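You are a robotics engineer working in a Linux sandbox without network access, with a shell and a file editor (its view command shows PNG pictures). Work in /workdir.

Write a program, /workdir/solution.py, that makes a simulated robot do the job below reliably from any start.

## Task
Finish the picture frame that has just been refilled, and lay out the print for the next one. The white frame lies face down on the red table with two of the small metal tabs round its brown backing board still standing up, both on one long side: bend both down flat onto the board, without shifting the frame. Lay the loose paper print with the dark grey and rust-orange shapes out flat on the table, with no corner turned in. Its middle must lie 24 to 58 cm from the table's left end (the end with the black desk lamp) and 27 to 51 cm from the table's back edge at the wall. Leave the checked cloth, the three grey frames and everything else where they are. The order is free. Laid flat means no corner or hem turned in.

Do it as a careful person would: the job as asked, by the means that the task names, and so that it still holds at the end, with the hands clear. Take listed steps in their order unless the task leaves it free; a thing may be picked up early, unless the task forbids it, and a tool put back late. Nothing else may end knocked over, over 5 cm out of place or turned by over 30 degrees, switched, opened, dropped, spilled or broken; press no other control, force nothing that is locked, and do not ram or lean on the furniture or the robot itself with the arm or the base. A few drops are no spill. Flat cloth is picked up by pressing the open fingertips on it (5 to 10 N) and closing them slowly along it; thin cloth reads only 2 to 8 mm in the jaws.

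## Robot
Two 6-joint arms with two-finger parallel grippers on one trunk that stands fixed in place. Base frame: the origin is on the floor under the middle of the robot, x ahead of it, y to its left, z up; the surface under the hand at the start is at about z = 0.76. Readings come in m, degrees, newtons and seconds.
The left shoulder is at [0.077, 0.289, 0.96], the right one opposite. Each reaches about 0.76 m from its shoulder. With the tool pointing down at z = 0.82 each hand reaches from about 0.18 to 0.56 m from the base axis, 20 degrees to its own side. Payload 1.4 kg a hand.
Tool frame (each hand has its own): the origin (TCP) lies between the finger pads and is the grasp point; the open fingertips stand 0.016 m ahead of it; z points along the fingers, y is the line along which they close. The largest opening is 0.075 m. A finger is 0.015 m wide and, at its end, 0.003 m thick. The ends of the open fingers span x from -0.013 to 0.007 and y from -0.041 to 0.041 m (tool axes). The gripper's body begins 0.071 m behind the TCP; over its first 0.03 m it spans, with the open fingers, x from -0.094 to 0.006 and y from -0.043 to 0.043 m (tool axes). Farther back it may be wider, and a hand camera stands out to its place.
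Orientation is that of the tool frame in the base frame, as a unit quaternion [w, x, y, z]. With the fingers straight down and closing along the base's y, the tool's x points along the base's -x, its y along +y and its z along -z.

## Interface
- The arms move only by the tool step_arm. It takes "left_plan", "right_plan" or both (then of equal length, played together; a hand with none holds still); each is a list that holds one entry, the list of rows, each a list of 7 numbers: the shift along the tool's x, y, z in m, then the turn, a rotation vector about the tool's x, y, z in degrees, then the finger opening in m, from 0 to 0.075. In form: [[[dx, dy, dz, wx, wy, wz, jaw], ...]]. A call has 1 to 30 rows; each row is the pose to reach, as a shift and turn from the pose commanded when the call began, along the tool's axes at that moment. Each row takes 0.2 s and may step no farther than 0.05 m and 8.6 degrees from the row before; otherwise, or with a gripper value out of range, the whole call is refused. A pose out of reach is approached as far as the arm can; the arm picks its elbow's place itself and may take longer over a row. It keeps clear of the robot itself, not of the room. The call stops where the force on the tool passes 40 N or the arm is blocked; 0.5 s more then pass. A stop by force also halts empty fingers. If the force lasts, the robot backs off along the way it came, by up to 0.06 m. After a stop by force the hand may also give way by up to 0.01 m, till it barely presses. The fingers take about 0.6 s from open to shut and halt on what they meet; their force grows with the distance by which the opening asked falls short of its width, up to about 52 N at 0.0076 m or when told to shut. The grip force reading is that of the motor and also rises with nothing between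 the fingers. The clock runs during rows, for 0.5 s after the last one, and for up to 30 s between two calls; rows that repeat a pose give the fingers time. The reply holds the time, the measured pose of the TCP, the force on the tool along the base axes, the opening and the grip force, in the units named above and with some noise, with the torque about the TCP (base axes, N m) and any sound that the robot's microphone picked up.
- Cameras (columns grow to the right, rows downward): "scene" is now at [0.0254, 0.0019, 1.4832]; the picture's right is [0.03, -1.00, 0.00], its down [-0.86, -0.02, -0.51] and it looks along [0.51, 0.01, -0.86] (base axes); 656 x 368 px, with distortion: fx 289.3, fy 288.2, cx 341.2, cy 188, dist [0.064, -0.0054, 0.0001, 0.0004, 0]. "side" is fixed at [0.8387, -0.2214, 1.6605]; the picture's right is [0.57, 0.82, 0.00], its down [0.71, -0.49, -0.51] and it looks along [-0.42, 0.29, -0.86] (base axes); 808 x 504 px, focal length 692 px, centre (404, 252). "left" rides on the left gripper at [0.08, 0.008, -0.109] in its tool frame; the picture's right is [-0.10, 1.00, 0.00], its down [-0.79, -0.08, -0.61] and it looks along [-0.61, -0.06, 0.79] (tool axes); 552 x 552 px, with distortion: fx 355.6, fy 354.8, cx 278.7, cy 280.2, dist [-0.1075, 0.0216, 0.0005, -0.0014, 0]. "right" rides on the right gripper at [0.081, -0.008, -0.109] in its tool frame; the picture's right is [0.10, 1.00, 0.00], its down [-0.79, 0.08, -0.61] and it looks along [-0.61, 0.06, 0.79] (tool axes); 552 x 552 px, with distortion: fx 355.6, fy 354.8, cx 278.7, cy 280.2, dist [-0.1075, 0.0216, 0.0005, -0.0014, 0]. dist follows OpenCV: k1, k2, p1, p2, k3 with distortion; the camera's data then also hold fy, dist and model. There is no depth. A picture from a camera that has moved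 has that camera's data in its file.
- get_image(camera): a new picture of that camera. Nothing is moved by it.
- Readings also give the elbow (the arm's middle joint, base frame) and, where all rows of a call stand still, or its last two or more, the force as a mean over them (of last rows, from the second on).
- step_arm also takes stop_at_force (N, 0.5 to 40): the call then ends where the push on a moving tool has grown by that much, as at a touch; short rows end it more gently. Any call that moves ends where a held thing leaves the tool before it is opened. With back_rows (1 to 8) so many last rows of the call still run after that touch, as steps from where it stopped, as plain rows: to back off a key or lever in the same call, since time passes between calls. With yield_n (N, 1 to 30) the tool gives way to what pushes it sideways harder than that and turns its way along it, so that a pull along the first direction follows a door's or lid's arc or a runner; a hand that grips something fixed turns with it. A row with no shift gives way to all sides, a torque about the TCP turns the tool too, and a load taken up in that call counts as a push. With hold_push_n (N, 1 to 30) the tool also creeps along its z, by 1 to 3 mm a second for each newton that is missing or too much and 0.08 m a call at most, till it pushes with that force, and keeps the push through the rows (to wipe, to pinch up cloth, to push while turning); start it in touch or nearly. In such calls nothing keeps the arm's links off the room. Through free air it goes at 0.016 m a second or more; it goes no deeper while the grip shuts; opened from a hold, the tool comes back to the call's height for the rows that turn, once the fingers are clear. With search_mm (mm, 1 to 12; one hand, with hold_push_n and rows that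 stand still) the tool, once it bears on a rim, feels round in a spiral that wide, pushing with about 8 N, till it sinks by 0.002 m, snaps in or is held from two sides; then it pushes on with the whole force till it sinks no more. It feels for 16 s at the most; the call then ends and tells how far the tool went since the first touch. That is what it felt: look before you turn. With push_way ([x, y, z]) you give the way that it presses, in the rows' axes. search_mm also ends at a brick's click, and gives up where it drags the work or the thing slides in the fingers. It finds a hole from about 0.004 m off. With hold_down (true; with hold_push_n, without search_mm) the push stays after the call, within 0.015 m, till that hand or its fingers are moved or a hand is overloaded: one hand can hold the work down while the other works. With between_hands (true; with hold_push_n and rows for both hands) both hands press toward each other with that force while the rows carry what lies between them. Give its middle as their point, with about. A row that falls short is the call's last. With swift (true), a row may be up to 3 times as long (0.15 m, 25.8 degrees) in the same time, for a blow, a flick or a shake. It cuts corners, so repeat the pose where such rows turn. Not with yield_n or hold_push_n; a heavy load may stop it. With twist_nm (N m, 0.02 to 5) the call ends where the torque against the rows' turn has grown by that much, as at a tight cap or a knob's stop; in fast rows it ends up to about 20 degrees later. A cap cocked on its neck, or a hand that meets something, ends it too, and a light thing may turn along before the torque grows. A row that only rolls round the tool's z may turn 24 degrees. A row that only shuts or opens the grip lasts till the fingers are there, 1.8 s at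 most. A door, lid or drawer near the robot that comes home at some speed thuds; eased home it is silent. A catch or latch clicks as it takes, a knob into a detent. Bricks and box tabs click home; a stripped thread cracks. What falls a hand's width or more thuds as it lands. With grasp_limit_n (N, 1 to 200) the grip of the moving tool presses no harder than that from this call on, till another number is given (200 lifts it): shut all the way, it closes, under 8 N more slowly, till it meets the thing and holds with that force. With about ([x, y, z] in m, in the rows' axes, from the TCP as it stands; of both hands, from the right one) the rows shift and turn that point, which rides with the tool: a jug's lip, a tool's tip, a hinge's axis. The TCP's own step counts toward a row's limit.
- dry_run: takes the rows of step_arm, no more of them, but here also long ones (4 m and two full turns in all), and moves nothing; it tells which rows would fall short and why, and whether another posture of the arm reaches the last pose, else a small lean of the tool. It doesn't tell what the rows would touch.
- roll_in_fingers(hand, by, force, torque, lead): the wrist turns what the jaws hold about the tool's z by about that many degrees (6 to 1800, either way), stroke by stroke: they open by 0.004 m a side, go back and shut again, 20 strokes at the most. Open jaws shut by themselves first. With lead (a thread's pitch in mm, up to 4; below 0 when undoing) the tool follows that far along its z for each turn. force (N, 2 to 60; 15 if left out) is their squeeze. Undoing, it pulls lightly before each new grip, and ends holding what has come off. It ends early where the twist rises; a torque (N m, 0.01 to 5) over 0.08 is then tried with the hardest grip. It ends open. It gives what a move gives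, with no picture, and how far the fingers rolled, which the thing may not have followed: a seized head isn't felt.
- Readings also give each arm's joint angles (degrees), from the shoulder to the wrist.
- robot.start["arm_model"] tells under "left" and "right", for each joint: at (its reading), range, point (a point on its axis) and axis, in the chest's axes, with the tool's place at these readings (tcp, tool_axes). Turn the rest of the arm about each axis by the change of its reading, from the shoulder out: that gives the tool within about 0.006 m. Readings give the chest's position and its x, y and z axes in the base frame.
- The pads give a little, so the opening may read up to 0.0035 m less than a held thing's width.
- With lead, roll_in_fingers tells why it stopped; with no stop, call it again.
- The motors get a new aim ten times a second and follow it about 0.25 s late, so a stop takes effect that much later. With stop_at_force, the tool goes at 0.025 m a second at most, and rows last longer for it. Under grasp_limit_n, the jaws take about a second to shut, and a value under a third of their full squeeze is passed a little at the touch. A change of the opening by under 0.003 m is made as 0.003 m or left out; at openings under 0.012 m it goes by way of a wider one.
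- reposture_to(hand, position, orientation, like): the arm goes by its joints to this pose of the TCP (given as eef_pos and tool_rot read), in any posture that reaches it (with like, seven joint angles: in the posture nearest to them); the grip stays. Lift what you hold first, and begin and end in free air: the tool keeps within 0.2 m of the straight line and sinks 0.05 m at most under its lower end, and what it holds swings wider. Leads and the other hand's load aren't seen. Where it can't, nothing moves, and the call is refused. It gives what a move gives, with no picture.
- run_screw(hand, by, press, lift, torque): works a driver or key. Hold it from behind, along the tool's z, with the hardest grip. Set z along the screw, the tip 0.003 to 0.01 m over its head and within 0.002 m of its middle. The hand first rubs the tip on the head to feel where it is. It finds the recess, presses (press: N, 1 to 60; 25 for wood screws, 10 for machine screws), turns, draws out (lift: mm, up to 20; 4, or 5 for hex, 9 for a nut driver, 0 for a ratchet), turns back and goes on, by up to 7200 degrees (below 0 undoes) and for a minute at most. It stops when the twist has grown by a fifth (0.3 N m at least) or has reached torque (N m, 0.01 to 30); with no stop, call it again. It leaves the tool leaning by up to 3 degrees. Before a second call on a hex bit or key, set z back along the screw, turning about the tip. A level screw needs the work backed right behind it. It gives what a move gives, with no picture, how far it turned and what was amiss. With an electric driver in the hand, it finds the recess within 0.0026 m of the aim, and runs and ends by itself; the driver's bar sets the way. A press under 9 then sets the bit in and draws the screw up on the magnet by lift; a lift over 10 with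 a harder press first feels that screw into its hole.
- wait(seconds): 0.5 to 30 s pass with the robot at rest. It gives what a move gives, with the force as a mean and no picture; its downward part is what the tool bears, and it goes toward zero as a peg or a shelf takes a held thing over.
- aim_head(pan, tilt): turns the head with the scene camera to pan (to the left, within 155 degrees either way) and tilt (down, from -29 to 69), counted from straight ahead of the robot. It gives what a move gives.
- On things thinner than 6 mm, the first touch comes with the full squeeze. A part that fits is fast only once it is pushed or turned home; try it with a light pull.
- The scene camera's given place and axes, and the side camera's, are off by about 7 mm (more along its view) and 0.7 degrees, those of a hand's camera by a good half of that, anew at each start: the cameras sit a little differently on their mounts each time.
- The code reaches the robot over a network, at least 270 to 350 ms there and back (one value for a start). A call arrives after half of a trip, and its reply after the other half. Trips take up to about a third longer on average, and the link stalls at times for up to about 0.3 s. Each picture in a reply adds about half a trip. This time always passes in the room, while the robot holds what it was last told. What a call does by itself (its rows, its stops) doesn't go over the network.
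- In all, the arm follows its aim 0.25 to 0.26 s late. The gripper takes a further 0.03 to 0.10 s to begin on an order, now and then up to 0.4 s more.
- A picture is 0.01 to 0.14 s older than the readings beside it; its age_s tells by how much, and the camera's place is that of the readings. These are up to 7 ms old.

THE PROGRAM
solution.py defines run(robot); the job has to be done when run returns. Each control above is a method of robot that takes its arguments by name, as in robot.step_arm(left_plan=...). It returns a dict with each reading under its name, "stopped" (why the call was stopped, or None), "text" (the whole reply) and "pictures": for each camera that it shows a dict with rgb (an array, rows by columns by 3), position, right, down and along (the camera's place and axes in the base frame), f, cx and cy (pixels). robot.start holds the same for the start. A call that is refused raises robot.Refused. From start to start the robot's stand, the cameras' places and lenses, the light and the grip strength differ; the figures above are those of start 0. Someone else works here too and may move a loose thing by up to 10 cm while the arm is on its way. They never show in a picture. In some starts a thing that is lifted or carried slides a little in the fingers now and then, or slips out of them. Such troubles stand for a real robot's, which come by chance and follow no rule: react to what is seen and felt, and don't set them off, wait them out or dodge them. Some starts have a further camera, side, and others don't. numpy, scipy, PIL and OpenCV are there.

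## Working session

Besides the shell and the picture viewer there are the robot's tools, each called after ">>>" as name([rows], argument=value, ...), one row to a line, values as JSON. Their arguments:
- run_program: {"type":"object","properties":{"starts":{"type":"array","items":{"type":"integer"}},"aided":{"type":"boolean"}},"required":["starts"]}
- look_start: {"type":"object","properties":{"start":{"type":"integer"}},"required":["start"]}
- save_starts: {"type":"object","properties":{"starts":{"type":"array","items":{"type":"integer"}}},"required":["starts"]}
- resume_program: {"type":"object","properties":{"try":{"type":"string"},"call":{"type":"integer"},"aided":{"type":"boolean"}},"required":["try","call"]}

Start 0 reads:
time_s: 0.0
left_eef_pos: [0.3212, 0.0963, 0.9703]
left_tool_rot: [0.002, -0.001, 1.0, 0.003]
left_contact_force: [-0.8, 0.4, 0.2]
left_wrist_torque: [-0.01, 0.0, -0.02]
left_finger_gap: 0.0752
left_grasp_force: 0.0
left_joint angles: [33.9, 21.1, 0.0, 81.7, 77.3, 90.5, 34.1]
left_elbow: [0.1551, 0.2359, 1.206]
right_eef_pos: [0.3594, -0.245, 0.9706]
right_tool_rot: [0.002, 0.0, 1.0, 0.003]
right_contact_force: [0.8, -0.8, 0.5]
right_wrist_torque: [0.02, -0.01, -0.02]
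right_finger_gap: 0.0752
right_grasp_force: 0.1
right_joint angles: [9.0, 16.4, 0.0, 87.9, 75.5, 89.7, 9.0]
right_elbow: [0.1529, -0.2852, 1.2129]
chest position: [0.0, 0.0, 0.9599]
chest axes: [[1.0, -0.0002, 0.0], [0.0002, 1.0, 0.0], [0.0, 0.0, 1.0]]
head pan, tilt: [1.6, 59.5]
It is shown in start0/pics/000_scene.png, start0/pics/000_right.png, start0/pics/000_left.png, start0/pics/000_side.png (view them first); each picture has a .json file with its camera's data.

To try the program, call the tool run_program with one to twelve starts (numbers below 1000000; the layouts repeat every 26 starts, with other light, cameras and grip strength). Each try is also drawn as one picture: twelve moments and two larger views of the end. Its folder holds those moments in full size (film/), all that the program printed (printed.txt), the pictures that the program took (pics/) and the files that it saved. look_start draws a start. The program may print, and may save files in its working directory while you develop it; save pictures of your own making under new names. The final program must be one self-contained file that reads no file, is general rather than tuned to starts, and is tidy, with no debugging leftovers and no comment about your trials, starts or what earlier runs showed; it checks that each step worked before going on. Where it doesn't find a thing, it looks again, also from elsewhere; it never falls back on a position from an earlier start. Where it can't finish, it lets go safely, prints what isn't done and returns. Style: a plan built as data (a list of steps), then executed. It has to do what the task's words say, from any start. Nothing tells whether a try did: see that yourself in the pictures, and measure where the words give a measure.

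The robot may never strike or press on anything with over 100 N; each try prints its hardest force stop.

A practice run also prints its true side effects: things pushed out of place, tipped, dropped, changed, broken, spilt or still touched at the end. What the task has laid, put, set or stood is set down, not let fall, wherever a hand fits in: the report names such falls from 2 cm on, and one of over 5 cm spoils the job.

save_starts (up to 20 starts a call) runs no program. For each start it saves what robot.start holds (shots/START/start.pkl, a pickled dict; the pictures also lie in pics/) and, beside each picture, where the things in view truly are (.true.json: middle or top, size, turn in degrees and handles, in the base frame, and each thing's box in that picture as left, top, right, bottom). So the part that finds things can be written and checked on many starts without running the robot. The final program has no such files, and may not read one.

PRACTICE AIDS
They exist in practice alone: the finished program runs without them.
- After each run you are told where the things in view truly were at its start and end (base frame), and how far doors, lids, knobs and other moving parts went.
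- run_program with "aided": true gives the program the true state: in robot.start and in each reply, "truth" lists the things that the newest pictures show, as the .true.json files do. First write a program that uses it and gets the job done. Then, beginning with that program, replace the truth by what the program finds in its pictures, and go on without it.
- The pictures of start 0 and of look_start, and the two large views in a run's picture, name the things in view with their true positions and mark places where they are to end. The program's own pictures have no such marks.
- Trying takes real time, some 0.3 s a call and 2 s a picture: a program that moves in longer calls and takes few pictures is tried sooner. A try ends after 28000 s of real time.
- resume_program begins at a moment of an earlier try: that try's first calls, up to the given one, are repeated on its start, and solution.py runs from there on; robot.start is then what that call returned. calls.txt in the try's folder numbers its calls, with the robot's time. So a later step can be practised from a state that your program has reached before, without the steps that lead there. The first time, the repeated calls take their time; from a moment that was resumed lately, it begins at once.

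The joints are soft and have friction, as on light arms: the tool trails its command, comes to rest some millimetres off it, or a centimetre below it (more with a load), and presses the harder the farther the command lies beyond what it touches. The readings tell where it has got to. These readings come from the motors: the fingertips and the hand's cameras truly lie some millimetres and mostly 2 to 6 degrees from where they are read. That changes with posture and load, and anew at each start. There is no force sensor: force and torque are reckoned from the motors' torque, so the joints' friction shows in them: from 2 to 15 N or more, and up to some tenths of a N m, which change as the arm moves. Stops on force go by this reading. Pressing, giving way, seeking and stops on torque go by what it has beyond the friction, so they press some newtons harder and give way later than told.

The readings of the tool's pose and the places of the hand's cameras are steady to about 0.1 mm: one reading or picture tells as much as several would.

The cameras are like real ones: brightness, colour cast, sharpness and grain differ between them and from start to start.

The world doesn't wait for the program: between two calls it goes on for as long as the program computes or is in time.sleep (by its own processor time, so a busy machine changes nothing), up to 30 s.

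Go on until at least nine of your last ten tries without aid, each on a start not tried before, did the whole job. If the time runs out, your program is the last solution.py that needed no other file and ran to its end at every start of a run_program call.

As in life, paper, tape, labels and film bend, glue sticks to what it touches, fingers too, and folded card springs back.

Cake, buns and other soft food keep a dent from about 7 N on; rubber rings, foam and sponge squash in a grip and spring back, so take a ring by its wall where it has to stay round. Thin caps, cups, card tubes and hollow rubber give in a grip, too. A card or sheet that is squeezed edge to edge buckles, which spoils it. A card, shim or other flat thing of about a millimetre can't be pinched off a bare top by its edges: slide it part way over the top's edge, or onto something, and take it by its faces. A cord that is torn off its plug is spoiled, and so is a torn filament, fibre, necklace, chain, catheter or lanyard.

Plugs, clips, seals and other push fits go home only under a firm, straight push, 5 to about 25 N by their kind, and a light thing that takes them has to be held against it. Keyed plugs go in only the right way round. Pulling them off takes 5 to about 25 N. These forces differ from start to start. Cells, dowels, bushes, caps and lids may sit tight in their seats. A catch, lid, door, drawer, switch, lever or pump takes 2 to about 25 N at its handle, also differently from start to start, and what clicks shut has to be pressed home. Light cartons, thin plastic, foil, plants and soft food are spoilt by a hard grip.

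```bash
cd /workdir; ls -laR . | head -50; cat start0/pics/*.json; nproc; free -g; python3 -c "import cv2, scipy, numpy, sys; print(cv2.__version__, scipy.__version__, numpy.__version__, sys.version)"; pip list 2>/dev/null
```

```text
.:
total 16
drwxr-xr-x  4 agent agent 4096 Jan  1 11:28 .
drwxr-xr-x 22 root  root  4096 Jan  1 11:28 ..
drwxr-xr-x  2 agent agent 4096 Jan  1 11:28 pics
drwxr-xr-x  3 agent agent 4096 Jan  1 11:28 start0

./pics:
total 8
drwxr-xr-x 2 agent agent 4096 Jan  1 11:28 .
drwxr-xr-x 4 agent agent 4096 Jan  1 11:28 ..

./start0:
total 12
drwxr-xr-x 3 agent agent 4096 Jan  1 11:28 .
drwxr-xr-x 4 agent agent 4096 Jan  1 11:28 ..
drwxr-xr-x 2 agent agent 4096 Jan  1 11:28 pics

./start0/pics:
total 1716
drwxr-xr-x 2 agent agent   4096 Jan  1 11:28 .
drwxr-xr-x 3 agent agent   4096 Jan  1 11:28 ..
-rw-r--r-- 1 agent agent    275 Jan  1  1970 000_left.json
-rw-r--r-- 1 agent agent 344740 Jan  1  1970 000_left.png
-rw-r--r-- 1 agent agent    276 Jan  1  1970 000_right.json
-rw-r--r-- 1 agent agent 386438 Jan  1  1970 000_right.png
-rw-r--r-- 1 agent agent    274 Jan  1  1970 000_scene.json
-rw-r--r-- 1 agent agent 355917 Jan  1  1970 000_scene.png
-rw-r--r-- 1 agent agent    198 Jan  1  1970 000_side.json
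-rw-r--r-- 1 agent agent 636162 Jan  1  1970 000_side.png
{"position": [0.24, 0.1032, 1.0788], "right": [0.095, 0.9954, 0.0087], "down": [0.7853, -0.0804, 0.6139], "along": [0.6118, -0.0515, -0.7894], "f": 355.6, "cx": 278.7, "cy": 280.2, "fy": 354.8, "dist": [-0.1075, 0.0216, 0.0005, -0.0014, 0], "model": "radial", "age_s": 0.032}{"position": [0.2774, -0.2533, 1.0787], "right": [-0.097, 0.9953, 0.0067], "down": [0.7852, 0.0724, 0.615], "along": [0.6116, 0.0649, -0.7885], "f": 355.6, "cx": 278.7, "cy": 280.2, "fy": 354.8, "dist": [-0.1075, 0.0216, 0.0005, -0.0014, 0], "model": "radial", "age_s": 0.028}{"position": [0.0254, 0.0019, 1.4832], "right": [0.0272, -0.9996, 0.0], "down": [-0.861, -0.0234, -0.5081], "along": [0.5079, 0.0138, -0.8613], "f": 289.3, "cx": 341.2, "cy": 188.0, "fy": 288.2, "dist": [0.064, -0.0054, 0.0001, 0.0004, 0], "model": "radial", "age_s": 0.055}{"position": [0.8387, -0.2214, 1.6605], "right": [0.5652, 0.8249, 0.0], "down": [0.7092, -0.4859, -0.5107], "along": [-0.4213, 0.2887, -0.8597], "f": 692.4, "cx": 404.0, "cy": 252.0, "age_s": 0.043}2
               total        used        free      shared  buff/cache   available
Mem:               3           0           3           0           0           3
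Swap:              0           0           0
4.12.0 1.16.1 2.3.5 3.13.15 (main, Aug  5 2026, 12:25:43) [GCC 15.3.0]
```

View /workdir/start0/pics/000_scene.png

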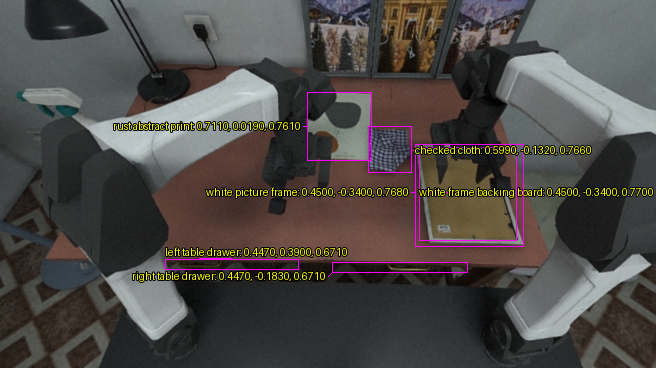

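View /workdir/start0/pics/000_side.png

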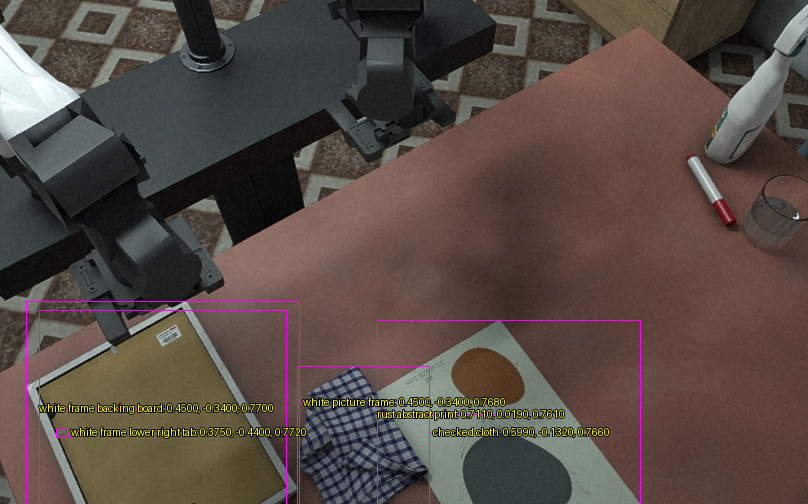

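View /workdir/start0/pics/000_left.png

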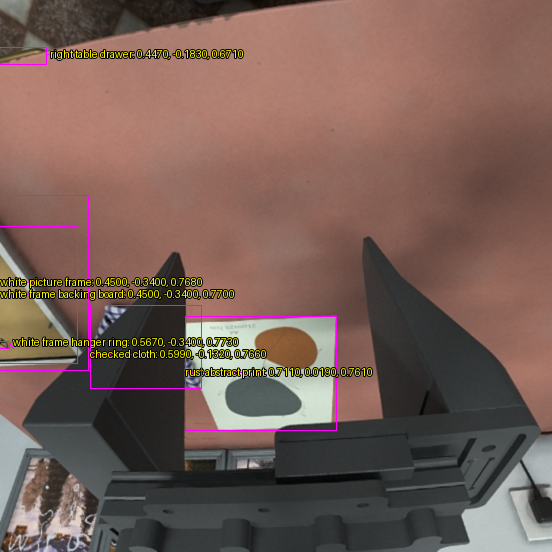

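View /workdir/start0/pics/000_right.png

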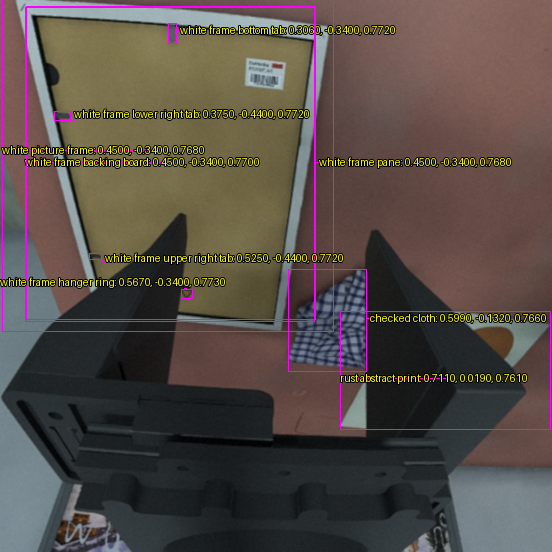

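>>> save_starts(starts=[0,1,2,3,4,5,6,7,8,9,10,11,12])

```text
shots/0: start.pkl, pics/000_scene.true.json, pics/000_right.true.json, pics/000_left.true.json, pics/000_side.true.json
shots/1: start.pkl, pics/000_scene.true.json, pics/000_right.true.json, pics/000_left.true.json, pics/000_side.true.json
shots/2: start.pkl, pics/000_scene.true.json, pics/000_right.true.json, pics/000_left.true.json, pics/000_side.true.json
shots/3: start.pkl, pics/000_scene.true.json, pics/000_right.true.json, pics/000_left.true.json, pics/000_side.true.json
shots/4: start.pkl, pics/000_scene.true.json, pics/000_right.true.json, pics/000_left.true.json, pics/000_side.true.json
shots/5: start.pkl, pics/000_scene.true.json, pics/000_right.true.json, pics/000_left.true.json, pics/000_side.true.json
shots/6: start.pkl, pics/000_scene.true.json, pics/000_right.true.json, pics/000_left.true.json, pics/000_side.true.json
shots/7: start.pkl, pics/000_scene.true.json, pics/000_right.true.json, pics/000_left.true.json, pics/000_side.true.json
shots/8: start.pkl, pics/000_scene.true.json, pics/000_right.true.json, pics/000_left.true.json, pics/000_side.true.json
shots/9: start.pkl, pics/000_scene.true.json, pics/000_right.true.json, pics/000_left.true.json, pics/000_side.true.json
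shots/10: start.pkl, pics/000_scene.true.json, pics/000_right.true.json, pics/000_left.true.json, pics/000_side.true.json
shots/11: start.pkl, pics/000_scene.true.json, pics/000_right.true.json, pics/000_left.true.json, pics/000_side.true.json
shots/12: start.pkl, pics/000_scene.true.json, pics/000_right.true.json, pics/000_left.true.json, pics/000_side.true.json
```

>>> look_start(start=0)

```text
time_s: 0.0
left_eef_pos: [0.3212, 0.0963, 0.9703]
left_tool_rot: [0.002, -0.001, 1.0, 0.003]
left_contact_force: [-0.8, 0.4, 0.2]
left_wrist_torque: [-0.01, 0.0, -0.02]
left_finger_gap: 0.0752
left_grasp_force: 0.0
left_joint angles: [33.9, 21.1, 0.0, 81.7, 77.3, 90.5, 34.1]
left_elbow: [0.1551, 0.2359, 1.206]
right_eef_pos: [0.3594, -0.245, 0.9706]
right_tool_rot: [0.002, 0.0, 1.0, 0.003]
right_contact_force: [0.8, -0.8, 0.5]
right_wrist_torque: [0.02, -0.01, -0.02]
right_finger_gap: 0.0752
right_grasp_force: 0.1
right_joint angles: [9.0, 16.4, 0.0, 87.9, 75.5, 89.7, 9.0]
right_elbow: [0.1529, -0.2852, 1.2129]
chest position: [0.0, 0.0, 0.9599]
chest axes: [[1.0, -0.0002, 0.0], [0.0002, 1.0, 0.0], [0.0, 0.0, 1.0]]
head pan, tilt: [1.6, 59.5]
pictures: runs/002_start0/pics/000_scene.png, runs/002_start0/pics/000_right.png, runs/002_start0/pics/000_left.png, runs/002_start0/pics/000_side.png
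```

>>> save_starts(starts=[13,14,15,16,17,18,19,20,21,22,23,24,25])

```text
shots/13: start.pkl, pics/000_scene.true.json, pics/000_right.true.json, pics/000_left.true.json, pics/000_side.true.json
shots/14: start.pkl, pics/000_scene.true.json, pics/000_right.true.json, pics/000_left.true.json, pics/000_side.true.json
shots/15: start.pkl, pics/000_scene.true.json, pics/000_right.true.json, pics/000_left.true.json, pics/000_side.true.json
shots/16: start.pkl, pics/000_scene.true.json, pics/000_right.true.json, pics/000_left.true.json, pics/000_side.true.json
shots/17: start.pkl, pics/000_scene.true.json, pics/000_right.true.json, pics/000_left.true.json, pics/000_side.true.json
shots/18: start.pkl, pics/000_scene.true.json, pics/000_right.true.json, pics/000_left.true.json, pics/000_side.true.json
shots/19: start.pkl, pics/000_scene.true.json, pics/000_right.true.json, pics/000_left.true.json, pics/000_side.true.json
shots/20: start.pkl, pics/000_scene.true.json, pics/000_right.true.json, pics/000_left.true.json, pics/000_side.true.json
shots/21: start.pkl, pics/000_scene.true.json, pics/000_right.true.json, pics/000_left.true.json, pics/000_side.true.json
shots/22: start.pkl, pics/000_scene.true.json, pics/000_right.true.json, pics/000_left.true.json, pics/000_side.true.json
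shots/23: start.pkl, pics/000_scene.true.json, pics/000_right.true.json, pics/000_left.true.json, pics/000_side.true.json
shots/24: start.pkl, pics/000_scene.true.json, pics/000_right.true.json, pics/000_left.true.json, pics/000_side.true.json
shots/25: start.pkl, pics/000_scene.true.json, pics/000_right.true.json, pics/000_left.true.json, pics/000_side.true.json
```

```bash
cd /workdir; ls shots/0 shots/0/pics; for f in shots/0/pics/*.true.json; do echo $f; cat $f; echo; done; python3 -c "
import pickle
d=pickle.load(open('shots/0/start.pkl','rb'))
for k,v in d.items():
    if k=='pictures':
        for c,p in v.items(): print(c,{kk:(vv if kk!='rgb' else vv.shape) for kk,vv in p.items()})
    else: print(repr(k),v)
"
```

```text
shots/0:
pics
start.pkl

shots/0/pics:
000_left.json
000_left.png
000_left.true.json
000_right.json
000_right.png
000_right.true.json
000_scene.json
000_scene.png
000_scene.true.json
000_side.json
000_side.png
000_side.true.json
shots/0/pics/000_left.true.json
{"time_s": 0.0, "things": [{"name": "rust abstract print", "centre": [0.711, 0.019, 0.761], "corners": [[0.864, 0.118, 0.761], [0.567, 0.131, 0.761], [0.557, -0.079, 0.761], [0.854, -0.092, 0.761]], "top_z": 0.762, "own_corners": [[0.567, 0.131, 0.761], [0.557, -0.079, 0.761], [0.854, -0.092, 0.761], [0.864, 0.118, 0.761]], "lies_open": 1.0, "box": [185, 316, 336, 430]}, {"name": "near left table part", "top": [0.615, 0.32, 0.76], "size": [0.33, 0.236], "yaw": -90.0}, {"name": "white frame bottom tab", "centre": [0.306, -0.34, 0.772], "handles": [[0.311, -0.34, 0.772]], "moves": "turns", "axis": [0.0, -1.0, 0.0], "pivot": [0.299, -0.34, 0.772], "now": -0.0, "shut_open": [0.0, 92.0]}, {"name": "white frame backing board", "centre": [0.45, -0.34, 0.77], "size": [0.21, 0.297, 0.003], "yaw":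 -90.0, "tilt": 0, "foot_top_z": [0.769, 0.772], "box": [-19, 226, 77, 363]}, {"name": "white frame pane", "centre": [0.45, -0.34, 0.768], "size": [0.211, 0.299, 0.002], "yaw": -90.0, "tilt": 0, "foot_top_z": [0.767, 0.769]}, {"name": "white picture frame", "centre": [0.45, -0.34, 0.768], "size": [0.232, 0.32, 0.016], "yaw": -90.0, "tilt": 0, "foot_top_z": [0.76, 0.776], "box": [-18, 195, 88, 370]}, {"name": "white frame lower right tab", "centre": [0.375, -0.44, 0.772], "handles": [[0.375, -0.435, 0.772]], "moves": "turns", "axis": [1.0, 0.0, 0.0], "pivot": [0.375, -0.447, 0.772], "now": -0.0, "shut_open": [0.0, 92.0]}, {"name": "white frame hanger ring", "centre": [0.567, -0.34, 0.773], "handles": [[0.572, -0.34, 0.773]], "moves": "turns", "axis": [0.0, -1.0, 0.0], "pivot": [0.56, -0.34, 0.773], "now": -0.0, "shut_open": [0.0, 165.0], "box": [-1, 341, 9, 348]}, {"name": "right table drawer", "centre": [0.447, -0.183, 0.671], "handles": [[0.241, -0.183, 0.69]], "moves": "slides", "axis": [-1.0, 0.0, 0.0], "now": 0.0, "shut_open": [0.0, 0.34], "box": [-11, 47, 46, 64]}, {"name": "white frame upper right tab", "centre": [0.525, -0.44, 0.772], "handles": [[0.525, -0.435, 0.772]], "moves": "turns", "axis": [1.0, 0.0, 0.0], "pivot": [0.525, -0.447, 0.772], "now": -0.0, "shut_open": [0.0, 92.0]}, {"name": "checked cloth", "centre": [0.599, -0.132, 0.766], "corners": [[0.681, -0.206, 0.763], [0.683, -0.078, 0.771], [0.515, -0.077, 0.769], [0.51, -0.151, 0.767]], "top_z": 0.782, "own_corners": [[0.664, -0.178, 0.765], [0.681, -0.206, 0.763], [0.686, -0.2, 0.761], [0.602, -0.121, 0.77]], "lies_open": 0.26, "box": [90, 305, 201, 388]}, {"name": "left table drawer", "centre": [0.447, 0.39, 0.671], "handles": [[0.241, 0.39, 0.69]], "moves": "slides", "axis": [-1.0, 0.0, 0.0], "now":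 0.0, "shut_open": [0.0, 0.34]}]}
shots/0/pics/000_right.true.json
{"time_s": 0.0, "things": [{"name": "rust abstract print", "centre": [0.711, 0.019, 0.761], "corners": [[0.864, 0.118, 0.761], [0.567, 0.131, 0.761], [0.557, -0.079, 0.761], [0.854, -0.092, 0.761]], "top_z": 0.762, "own_corners": [[0.567, 0.131, 0.761], [0.557, -0.079, 0.761], [0.854, -0.092, 0.761], [0.864, 0.118, 0.761]], "lies_open": 1.0, "box": [340, 311, 550, 429]}, {"name": "near left table part", "top": [0.615, 0.32, 0.76], "size": [0.33, 0.236], "yaw": -90.0}, {"name": "white frame bottom tab", "centre": [0.306, -0.34, 0.772], "handles": [[0.311, -0.34, 0.772]], "moves": "turns", "axis": [0.0, -1.0, 0.0], "pivot": [0.299, -0.34, 0.772], "now": -0.0, "shut_open": [0.0, 92.0], "box": [168, 23, 176, 43]}, {"name": "white frame backing board", "centre": [0.45, -0.34, 0.77], "size": [0.21, 0.297, 0.003], "yaw": -90.0, "tilt": 0, "foot_top_z": [0.769, 0.772], "box": [25, 7, 314, 321]}, {"name": "white frame pane", "centre": [0.45, -0.34, 0.768], "size": [0.211, 0.299, 0.002], "yaw": -90.0, "tilt": 0, "foot_top_z": [0.767, 0.769], "box": [26, 6, 315, 319]}, {"name": "white picture frame", "centre": [0.45, -0.34, 0.768], "size": [0.232, 0.32, 0.016], "yaw": -90.0, "tilt": 0, "foot_top_z": [0.76, 0.776], "box": [2, -13, 333, 331]}, {"name": "white frame lower right tab", "centre": [0.375, -0.44, 0.772], "handles": [[0.375, -0.435, 0.772]], "moves": "turns", "axis": [1.0, 0.0, 0.0], "pivot": [0.375, -0.447, 0.772], "now": -0.0, "shut_open": [0.0, 92.0], "box": [54, 111, 70, 120]}, {"name": "white frame hanger ring", "centre": [0.567, -0.34, 0.773], "handles": [[0.572, -0.34, 0.773]], "moves": "turns", "axis": [0.0, -1.0, 0.0], "pivot": [0.56, -0.34, 0.773], "now": -0.0, "shut_open": [0.0, 165.0], "box": [181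, 289, 192, 298]}, {"name": "right table drawer", "centre": [0.447, -0.183, 0.671], "handles": [[0.241, -0.183, 0.69]], "moves": "slides", "axis": [-1.0, 0.0, 0.0], "now": 0.0, "shut_open": [0.0, 0.34]}, {"name": "white frame upper right tab", "centre": [0.525, -0.44, 0.772], "handles": [[0.525, -0.435, 0.772]], "moves": "turns", "axis": [1.0, 0.0, 0.0], "pivot": [0.525, -0.447, 0.772], "now": -0.0, "shut_open": [0.0, 92.0], "box": [89, 253, 101, 259]}, {"name": "checked cloth", "centre": [0.599, -0.132, 0.766], "corners": [[0.681, -0.206, 0.763], [0.683, -0.078, 0.771], [0.515, -0.077, 0.769], [0.51, -0.151, 0.767]], "top_z": 0.782, "own_corners": [[0.664, -0.178, 0.765], [0.681, -0.206, 0.763], [0.686, -0.2, 0.761], [0.602, -0.121, 0.77]], "lies_open": 0.26, "box": [288, 269, 366, 371]}, {"name": "left table drawer", "centre": [0.447, 0.39, 0.671], "handles": [[0.241, 0.39, 0.69]], "moves": "slides", "axis": [-1.0, 0.0, 0.0], "now": 0.0, "shut_open": [0.0, 0.34]}]}
shots/0/pics/000_scene.true.json
{"time_s": 0.0, "things": [{"name": "rust abstract print", "centre": [0.711, 0.019, 0.761], "corners": [[0.864, 0.118, 0.761], [0.567, 0.131, 0.761], [0.557, -0.079, 0.761], [0.854, -0.092, 0.761]], "top_z": 0.762, "own_corners": [[0.567, 0.131, 0.761], [0.557, -0.079, 0.761], [0.854, -0.092, 0.761], [0.864, 0.118, 0.761]], "lies_open": 1.0, "box": [307, 92, 371, 160]}, {"name": "near left table part", "top": [0.615, 0.32, 0.76], "size": [0.33, 0.236], "yaw": -90.0}, {"name": "white frame bottom tab", "centre": [0.306, -0.34, 0.772], "handles": [[0.311, -0.34, 0.772]], "moves": "turns", "axis": [0.0, -1.0, 0.0], "pivot": [0.299, -0.34, 0.772], "now": -0.0, "shut_open": [0.0, 92.0]}, {"name": "white frame backing board", "centre": [0.45, -0.34, 0.77], "size": [0.21, 0.297, 0.003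], "yaw": -90.0, "tilt": 0, "foot_top_z": [0.769, 0.772], "box": [419, 147, 516, 240]}, {"name": "white frame pane", "centre": [0.45, -0.34, 0.768], "size": [0.211, 0.299, 0.002], "yaw": -90.0, "tilt": 0, "foot_top_z": [0.767, 0.769]}, {"name": "white picture frame", "centre": [0.45, -0.34, 0.768], "size": [0.232, 0.32, 0.016], "yaw": -90.0, "tilt": 0, "foot_top_z": [0.76, 0.776], "box": [415, 144, 523, 246]}, {"name": "white frame lower right tab", "centre": [0.375, -0.44, 0.772], "handles": [[0.375, -0.435, 0.772]], "moves": "turns", "axis": [1.0, 0.0, 0.0], "pivot": [0.375, -0.447, 0.772], "now": -0.0, "shut_open": [0.0, 92.0]}, {"name": "white frame hanger ring", "centre": [0.567, -0.34, 0.773], "handles": [[0.572, -0.34, 0.773]], "moves": "turns", "axis": [0.0, -1.0, 0.0], "pivot": [0.56, -0.34, 0.773], "now": -0.0, "shut_open": [0.0, 165.0]}, {"name": "right table drawer", "centre": [0.447, -0.183, 0.671], "handles": [[0.241, -0.183, 0.69]], "moves": "slides", "axis": [-1.0, 0.0, 0.0], "now": 0.0, "shut_open": [0.0, 0.34], "box": [332, 262, 467, 272]}, {"name": "white frame upper right tab", "centre": [0.525, -0.44, 0.772], "handles": [[0.525, -0.435, 0.772]], "moves": "turns", "axis": [1.0, 0.0, 0.0], "pivot": [0.525, -0.447, 0.772], "now": -0.0, "shut_open": [0.0, 92.0]}, {"name": "checked cloth", "centre": [0.599, -0.132, 0.766], "corners": [[0.681, -0.206, 0.763], [0.683, -0.078, 0.771], [0.515, -0.077, 0.769], [0.51, -0.151, 0.767]], "top_z": 0.782, "own_corners": [[0.664, -0.178, 0.765], [0.681, -0.206, 0.763], [0.686, -0.2, 0.761], [0.602, -0.121, 0.77]], "lies_open": 0.26, "box": [368, 126, 411, 172]}, {"name": "left table drawer", "centre": [0.447, 0.39, 0.671], "handles": [[0.241, 0.39, 0.69]], "moves": "slides", "axis": [-1.0, 0.0, 0.0], "now": 0.0, "shut_open":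 [0.0, 0.34], "box": [165, 259, 298, 269]}]}
shots/0/pics/000_side.true.json
{"time_s": 0.0, "things": [{"name": "rust abstract print", "centre": [0.711, 0.019, 0.761], "corners": [[0.864, 0.118, 0.761], [0.567, 0.131, 0.761], [0.557, -0.079, 0.761], [0.854, -0.092, 0.761]], "top_z": 0.762, "own_corners": [[0.567, 0.131, 0.761], [0.557, -0.079, 0.761], [0.854, -0.092, 0.761], [0.864, 0.118, 0.761]], "lies_open": 1.0, "box": [377, 320, 640, 504]}, {"name": "near left table part", "top": [0.615, 0.32, 0.76], "size": [0.33, 0.236], "yaw": -90.0}, {"name": "white frame bottom tab", "centre": [0.306, -0.34, 0.772], "handles": [[0.311, -0.34, 0.772]], "moves": "turns", "axis": [0.0, -1.0, 0.0], "pivot": [0.299, -0.34, 0.772], "now": -0.0, "shut_open": [0.0, 92.0]}, {"name": "white frame backing board", "centre": [0.45, -0.34, 0.77], "size": [0.21, 0.297, 0.003], "yaw": -90.0, "tilt": 0, "foot_top_z": [0.769, 0.772], "box": [39, 310, 286, 504]}, {"name": "white frame pane", "centre": [0.45, -0.34, 0.768], "size": [0.211, 0.299, 0.002], "yaw": -90.0, "tilt": 0, "foot_top_z": [0.767, 0.769]}, {"name": "white picture frame", "centre": [0.45, -0.34, 0.768], "size": [0.232, 0.32, 0.016], "yaw": -90.0, "tilt": 0, "foot_top_z": [0.76, 0.776], "box": [26, 301, 299, 504]}, {"name": "white frame lower right tab", "centre": [0.375, -0.44, 0.772], "handles": [[0.375, -0.435, 0.772]], "moves": "turns", "axis": [1.0, 0.0, 0.0], "pivot": [0.375, -0.447, 0.772], "now": -0.0, "shut_open": [0.0, 92.0], "box": [56, 429, 67, 437]}, {"name": "white frame hanger ring", "centre": [0.567, -0.34, 0.773], "handles": [[0.572, -0.34, 0.773]], "moves": "turns", "axis": [0.0, -1.0, 0.0], "pivot": [0.56, -0.34, 0.773], "now": -0.0, "shut_open": [0.0, 165.0]}, {"name": "right table drawer", "centre": [0.447,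 -0.183, 0.671], "handles": [[0.241, -0.183, 0.69]], "moves": "slides", "axis": [-1.0, 0.0, 0.0], "now": 0.0, "shut_open": [0.0, 0.34]}, {"name": "white frame upper right tab", "centre": [0.525, -0.44, 0.772], "handles": [[0.525, -0.435, 0.772]], "moves": "turns", "axis": [1.0, 0.0, 0.0], "pivot": [0.525, -0.447, 0.772], "now": -0.0, "shut_open": [0.0, 92.0]}, {"name": "checked cloth", "centre": [0.599, -0.132, 0.766], "corners": [[0.681, -0.206, 0.763], [0.683, -0.078, 0.771], [0.515, -0.077, 0.769], [0.51, -0.151, 0.767]], "top_z": 0.782, "own_corners": [[0.664, -0.178, 0.765], [0.681, -0.206, 0.763], [0.686, -0.2, 0.761], [0.602, -0.121, 0.77]], "lies_open": 0.26, "box": [297, 366, 429, 504]}, {"name": "left table drawer", "centre": [0.447, 0.39, 0.671], "handles": [[0.241, 0.39, 0.69]], "moves": "slides", "axis": [-1.0, 0.0, 0.0], "now": 0.0, "shut_open": [0.0, 0.34]}]}
'stopped' None
'text' time_s: 0.0
left_eef_pos: [0.3212, 0.0963, 0.9703]
left_tool_rot: [0.002, -0.001, 1.0, 0.003]
left_contact_force: [-0.8, 0.4, 0.2]
left_wrist_torque: [-0.01, 0.0, -0.02]
left_finger_gap: 0.0752
left_grasp_force: 0.0
left_joint angles: [33.9, 21.1, 0.0, 81.7, 77.3, 90.5, 34.1]
left_elbow: [0.1551, 0.2359, 1.206]
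right_eef_pos: [0.3594, -0.245, 0.9706]
right_tool_rot: [0.002, 0.0, 1.0, 0.003]
right_contact_force: [0.8, -0.8, 0.5]
right_wrist_torque: [0.02, -0.01, -0.02]
right_finger_gap: 0.0752
right_grasp_force: 0.1
right_joint angles: [9.0, 16.4, 0.0, 87.9, 75.5, 89.7, 9.0]
right_elbow: [0.1529, -0.2852, 1.2129]
chest position: [0.0, 0.0, 0.9599]
chest axes: [[1.0, -0.0002, 0.0], [0.0002, 1.0, 0.0], [0.0, 0.0, 1.0]]
head pan, tilt: [1.6, 59.5]
'time_s' 0.0
'left_eef_pos' [0.3212, 0.0963, 0.9703]
'left_tool_rot' [0.002, -0.001, 1.0, 0.003]
'left_contact_force' [-0.8, 0.4, 0.2]
'left_wrist_torque' [-0.01, 0.0, -0.02]
'left_finger_gap' 0.0752
'left_grasp_force' 0.0
'left_joint angles' [33.9, 21.1, 0.0, 81.7, 77.3, 90.5, 34.1]
'left_elbow' [0.1551, 0.2359, 1.206]
'right_eef_pos' [0.3594, -0.245, 0.9706]
'right_tool_rot' [0.002, 0.0, 1.0, 0.003]
'right_contact_force' [0.8, -0.8, 0.5]
'right_wrist_torque' [0.02, -0.01, -0.02]
'right_finger_gap' 0.0752
'right_grasp_force' 0.1
'right_joint angles' [9.0, 16.4, 0.0, 87.9, 75.5, 89.7, 9.0]
'right_elbow' [0.1529, -0.2852, 1.2129]
'chest position' [0.0, 0.0, 0.9599]
'chest axes' [[1.0, -0.0002, 0.0], [0.0002, 1.0, 0.0], [0.0, 0.0, 1.0]]
'head pan, tilt' [1.6, 59.5]
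scene {'position': array([0.0254, 0.0019, 1.4832]), 'right': array([ 0.0272, -0.9996,  0.    ]), 'down': array([-0.861 , -0.0234, -0.5081]), 'along': array([ 0.5079,  0.0138, -0.8613]), 'f': 289.3, 'cx': 341.2, 'cy': 188.0, 'fy': 288.2, 'dist': array([ 0.064 , -0.0054,  0.0001,  0.0004,  0.    ]), 'model': 'radial', 'age_s': 0.055, 'rgb': (368, 656, 3)}
right {'position': array([ 0.2774, -0.2533,  1.0787]), 'right': array([-0.097 ,  0.9953,  0.0067]), 'down': array([0.7852, 0.0724, 0.615 ]), 'along': array([ 0.6116,  0.0649, -0.7885]), 'f': 355.6, 'cx': 278.7, 'cy': 280.2, 'fy': 354.8, 'dist': array([-0.1075,  0.0216,  0.0005, -0.0014,  0.    ]), 'model': 'radial', 'age_s': 0.028, 'rgb': (552, 552, 3)}
left {'position': array([0.24  , 0.1032, 1.0788]), 'right': array([0.095 , 0.9954, 0.0087]), 'down': array([ 0.7853, -0.0804,  0.6139]), 'along': array([ 0.6118, -0.0515, -0.7894]), 'f': 355.6, 'cx': 278.7, 'cy': 280.2, 'fy': 354.8, 'dist': array([-0.1075,  0.0216,  0.0005, -0.0014,  0.    ]), 'model': 'radial', 'age_s': 0.032, 'rgb': (552, 552, 3)}
side {'position': array([ 0.8387, -0.2214,  1.6605]), 'right': array([0.5652, 0.8249, 0.    ]), 'down': array([ 0.7092, -0.4859, -0.5107]), 'along': array([-0.4213,  0.2887, -0.8597]), 'f': 692.4, 'cx': 404.0, 'cy': 252.0, 'age_s': 0.043, 'rgb': (504, 808, 3)}
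'arm_model' {'left': {'at': [33.91, 21.06, 0.0, 81.7, 77.3, 90.46, 34.06], 'range': [[-148.0, 173.0], [-88.0, 118.0], [0.0, 0.0], [2.0, 175.0], [-88.0, 88.0], [2.0, 178.0], [-118.0, 118.0]], 'point': [[0.06, 0.3, -0.0409], [0.0766, 0.2888, 0.0], [0.0766, 0.2888, 0.0], [0.1553, 0.2359, 0.2464], [0.3646, 0.0952, 0.2508], [0.3974, 0.0732, 0.1767], [0.3647, 0.0955, 0.1415]], 'axis': [[0.0, 0.0, -1.0], [0.5579, 0.8299, 0.0], [0.0, 0.0, 0.0], [0.5579, 0.8299, 0.0], [0.5579, 0.8299, 0.0], [0.8299, -0.5579, -0.001], [-0.0036, -0.0072, 1.0]], 'slides': [False, False, False, False, False, False, False], 'tcp': [0.3212, 0.0963, 0.0103], 'tool_axes': [[-1.0, -0.0026, -0.0036], [-0.0027, 1.0, 0.0072], [0.0036, 0.0072, -1.0]]}, 'right': {'at': [8.97, 16.44, 0.0, 87.86, 75.48, 89.7, 8.99], 'range': [[-148.0, 173.0], [-88.0, 118.0], [0.0, 0.0], [2.0, 175.0], [-88.0, 88.0], [2.0, 178.0], [-118.0, 118.0]], 'point': [[0.06, -0.3, -0.0409], [0.0798, -0.2969, 0.0], [0.0798, -0.2969, 0.0], [0.1535, -0.2852, 0.2532], [0.4027, -0.2459, 0.2509], [0.442, -0.2397, 0.177], [0.4031, -0.2457, 0.1416]], 'axis': [[0.0, 0.0, 1.0], [-0.1559, 0.9878, 0.0], [0.0, 0.0, 0.0], [-0.1559, 0.9878, 0.0], [-0.1559, 0.9878, 0.0], [-0.9878, -0.1559, -0.0039], [0.003, 0.0059, -1.0]], 'slides': [False, False, False, False, False, False, False], 'tcp': [0.3595, -0.2449, 0.0104], 'tool_axes': [[-1.0, 0.0004, -0.003], [0.0004, 1.0, 0.0059], [0.003, 0.0059, -1.0]]}}
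```

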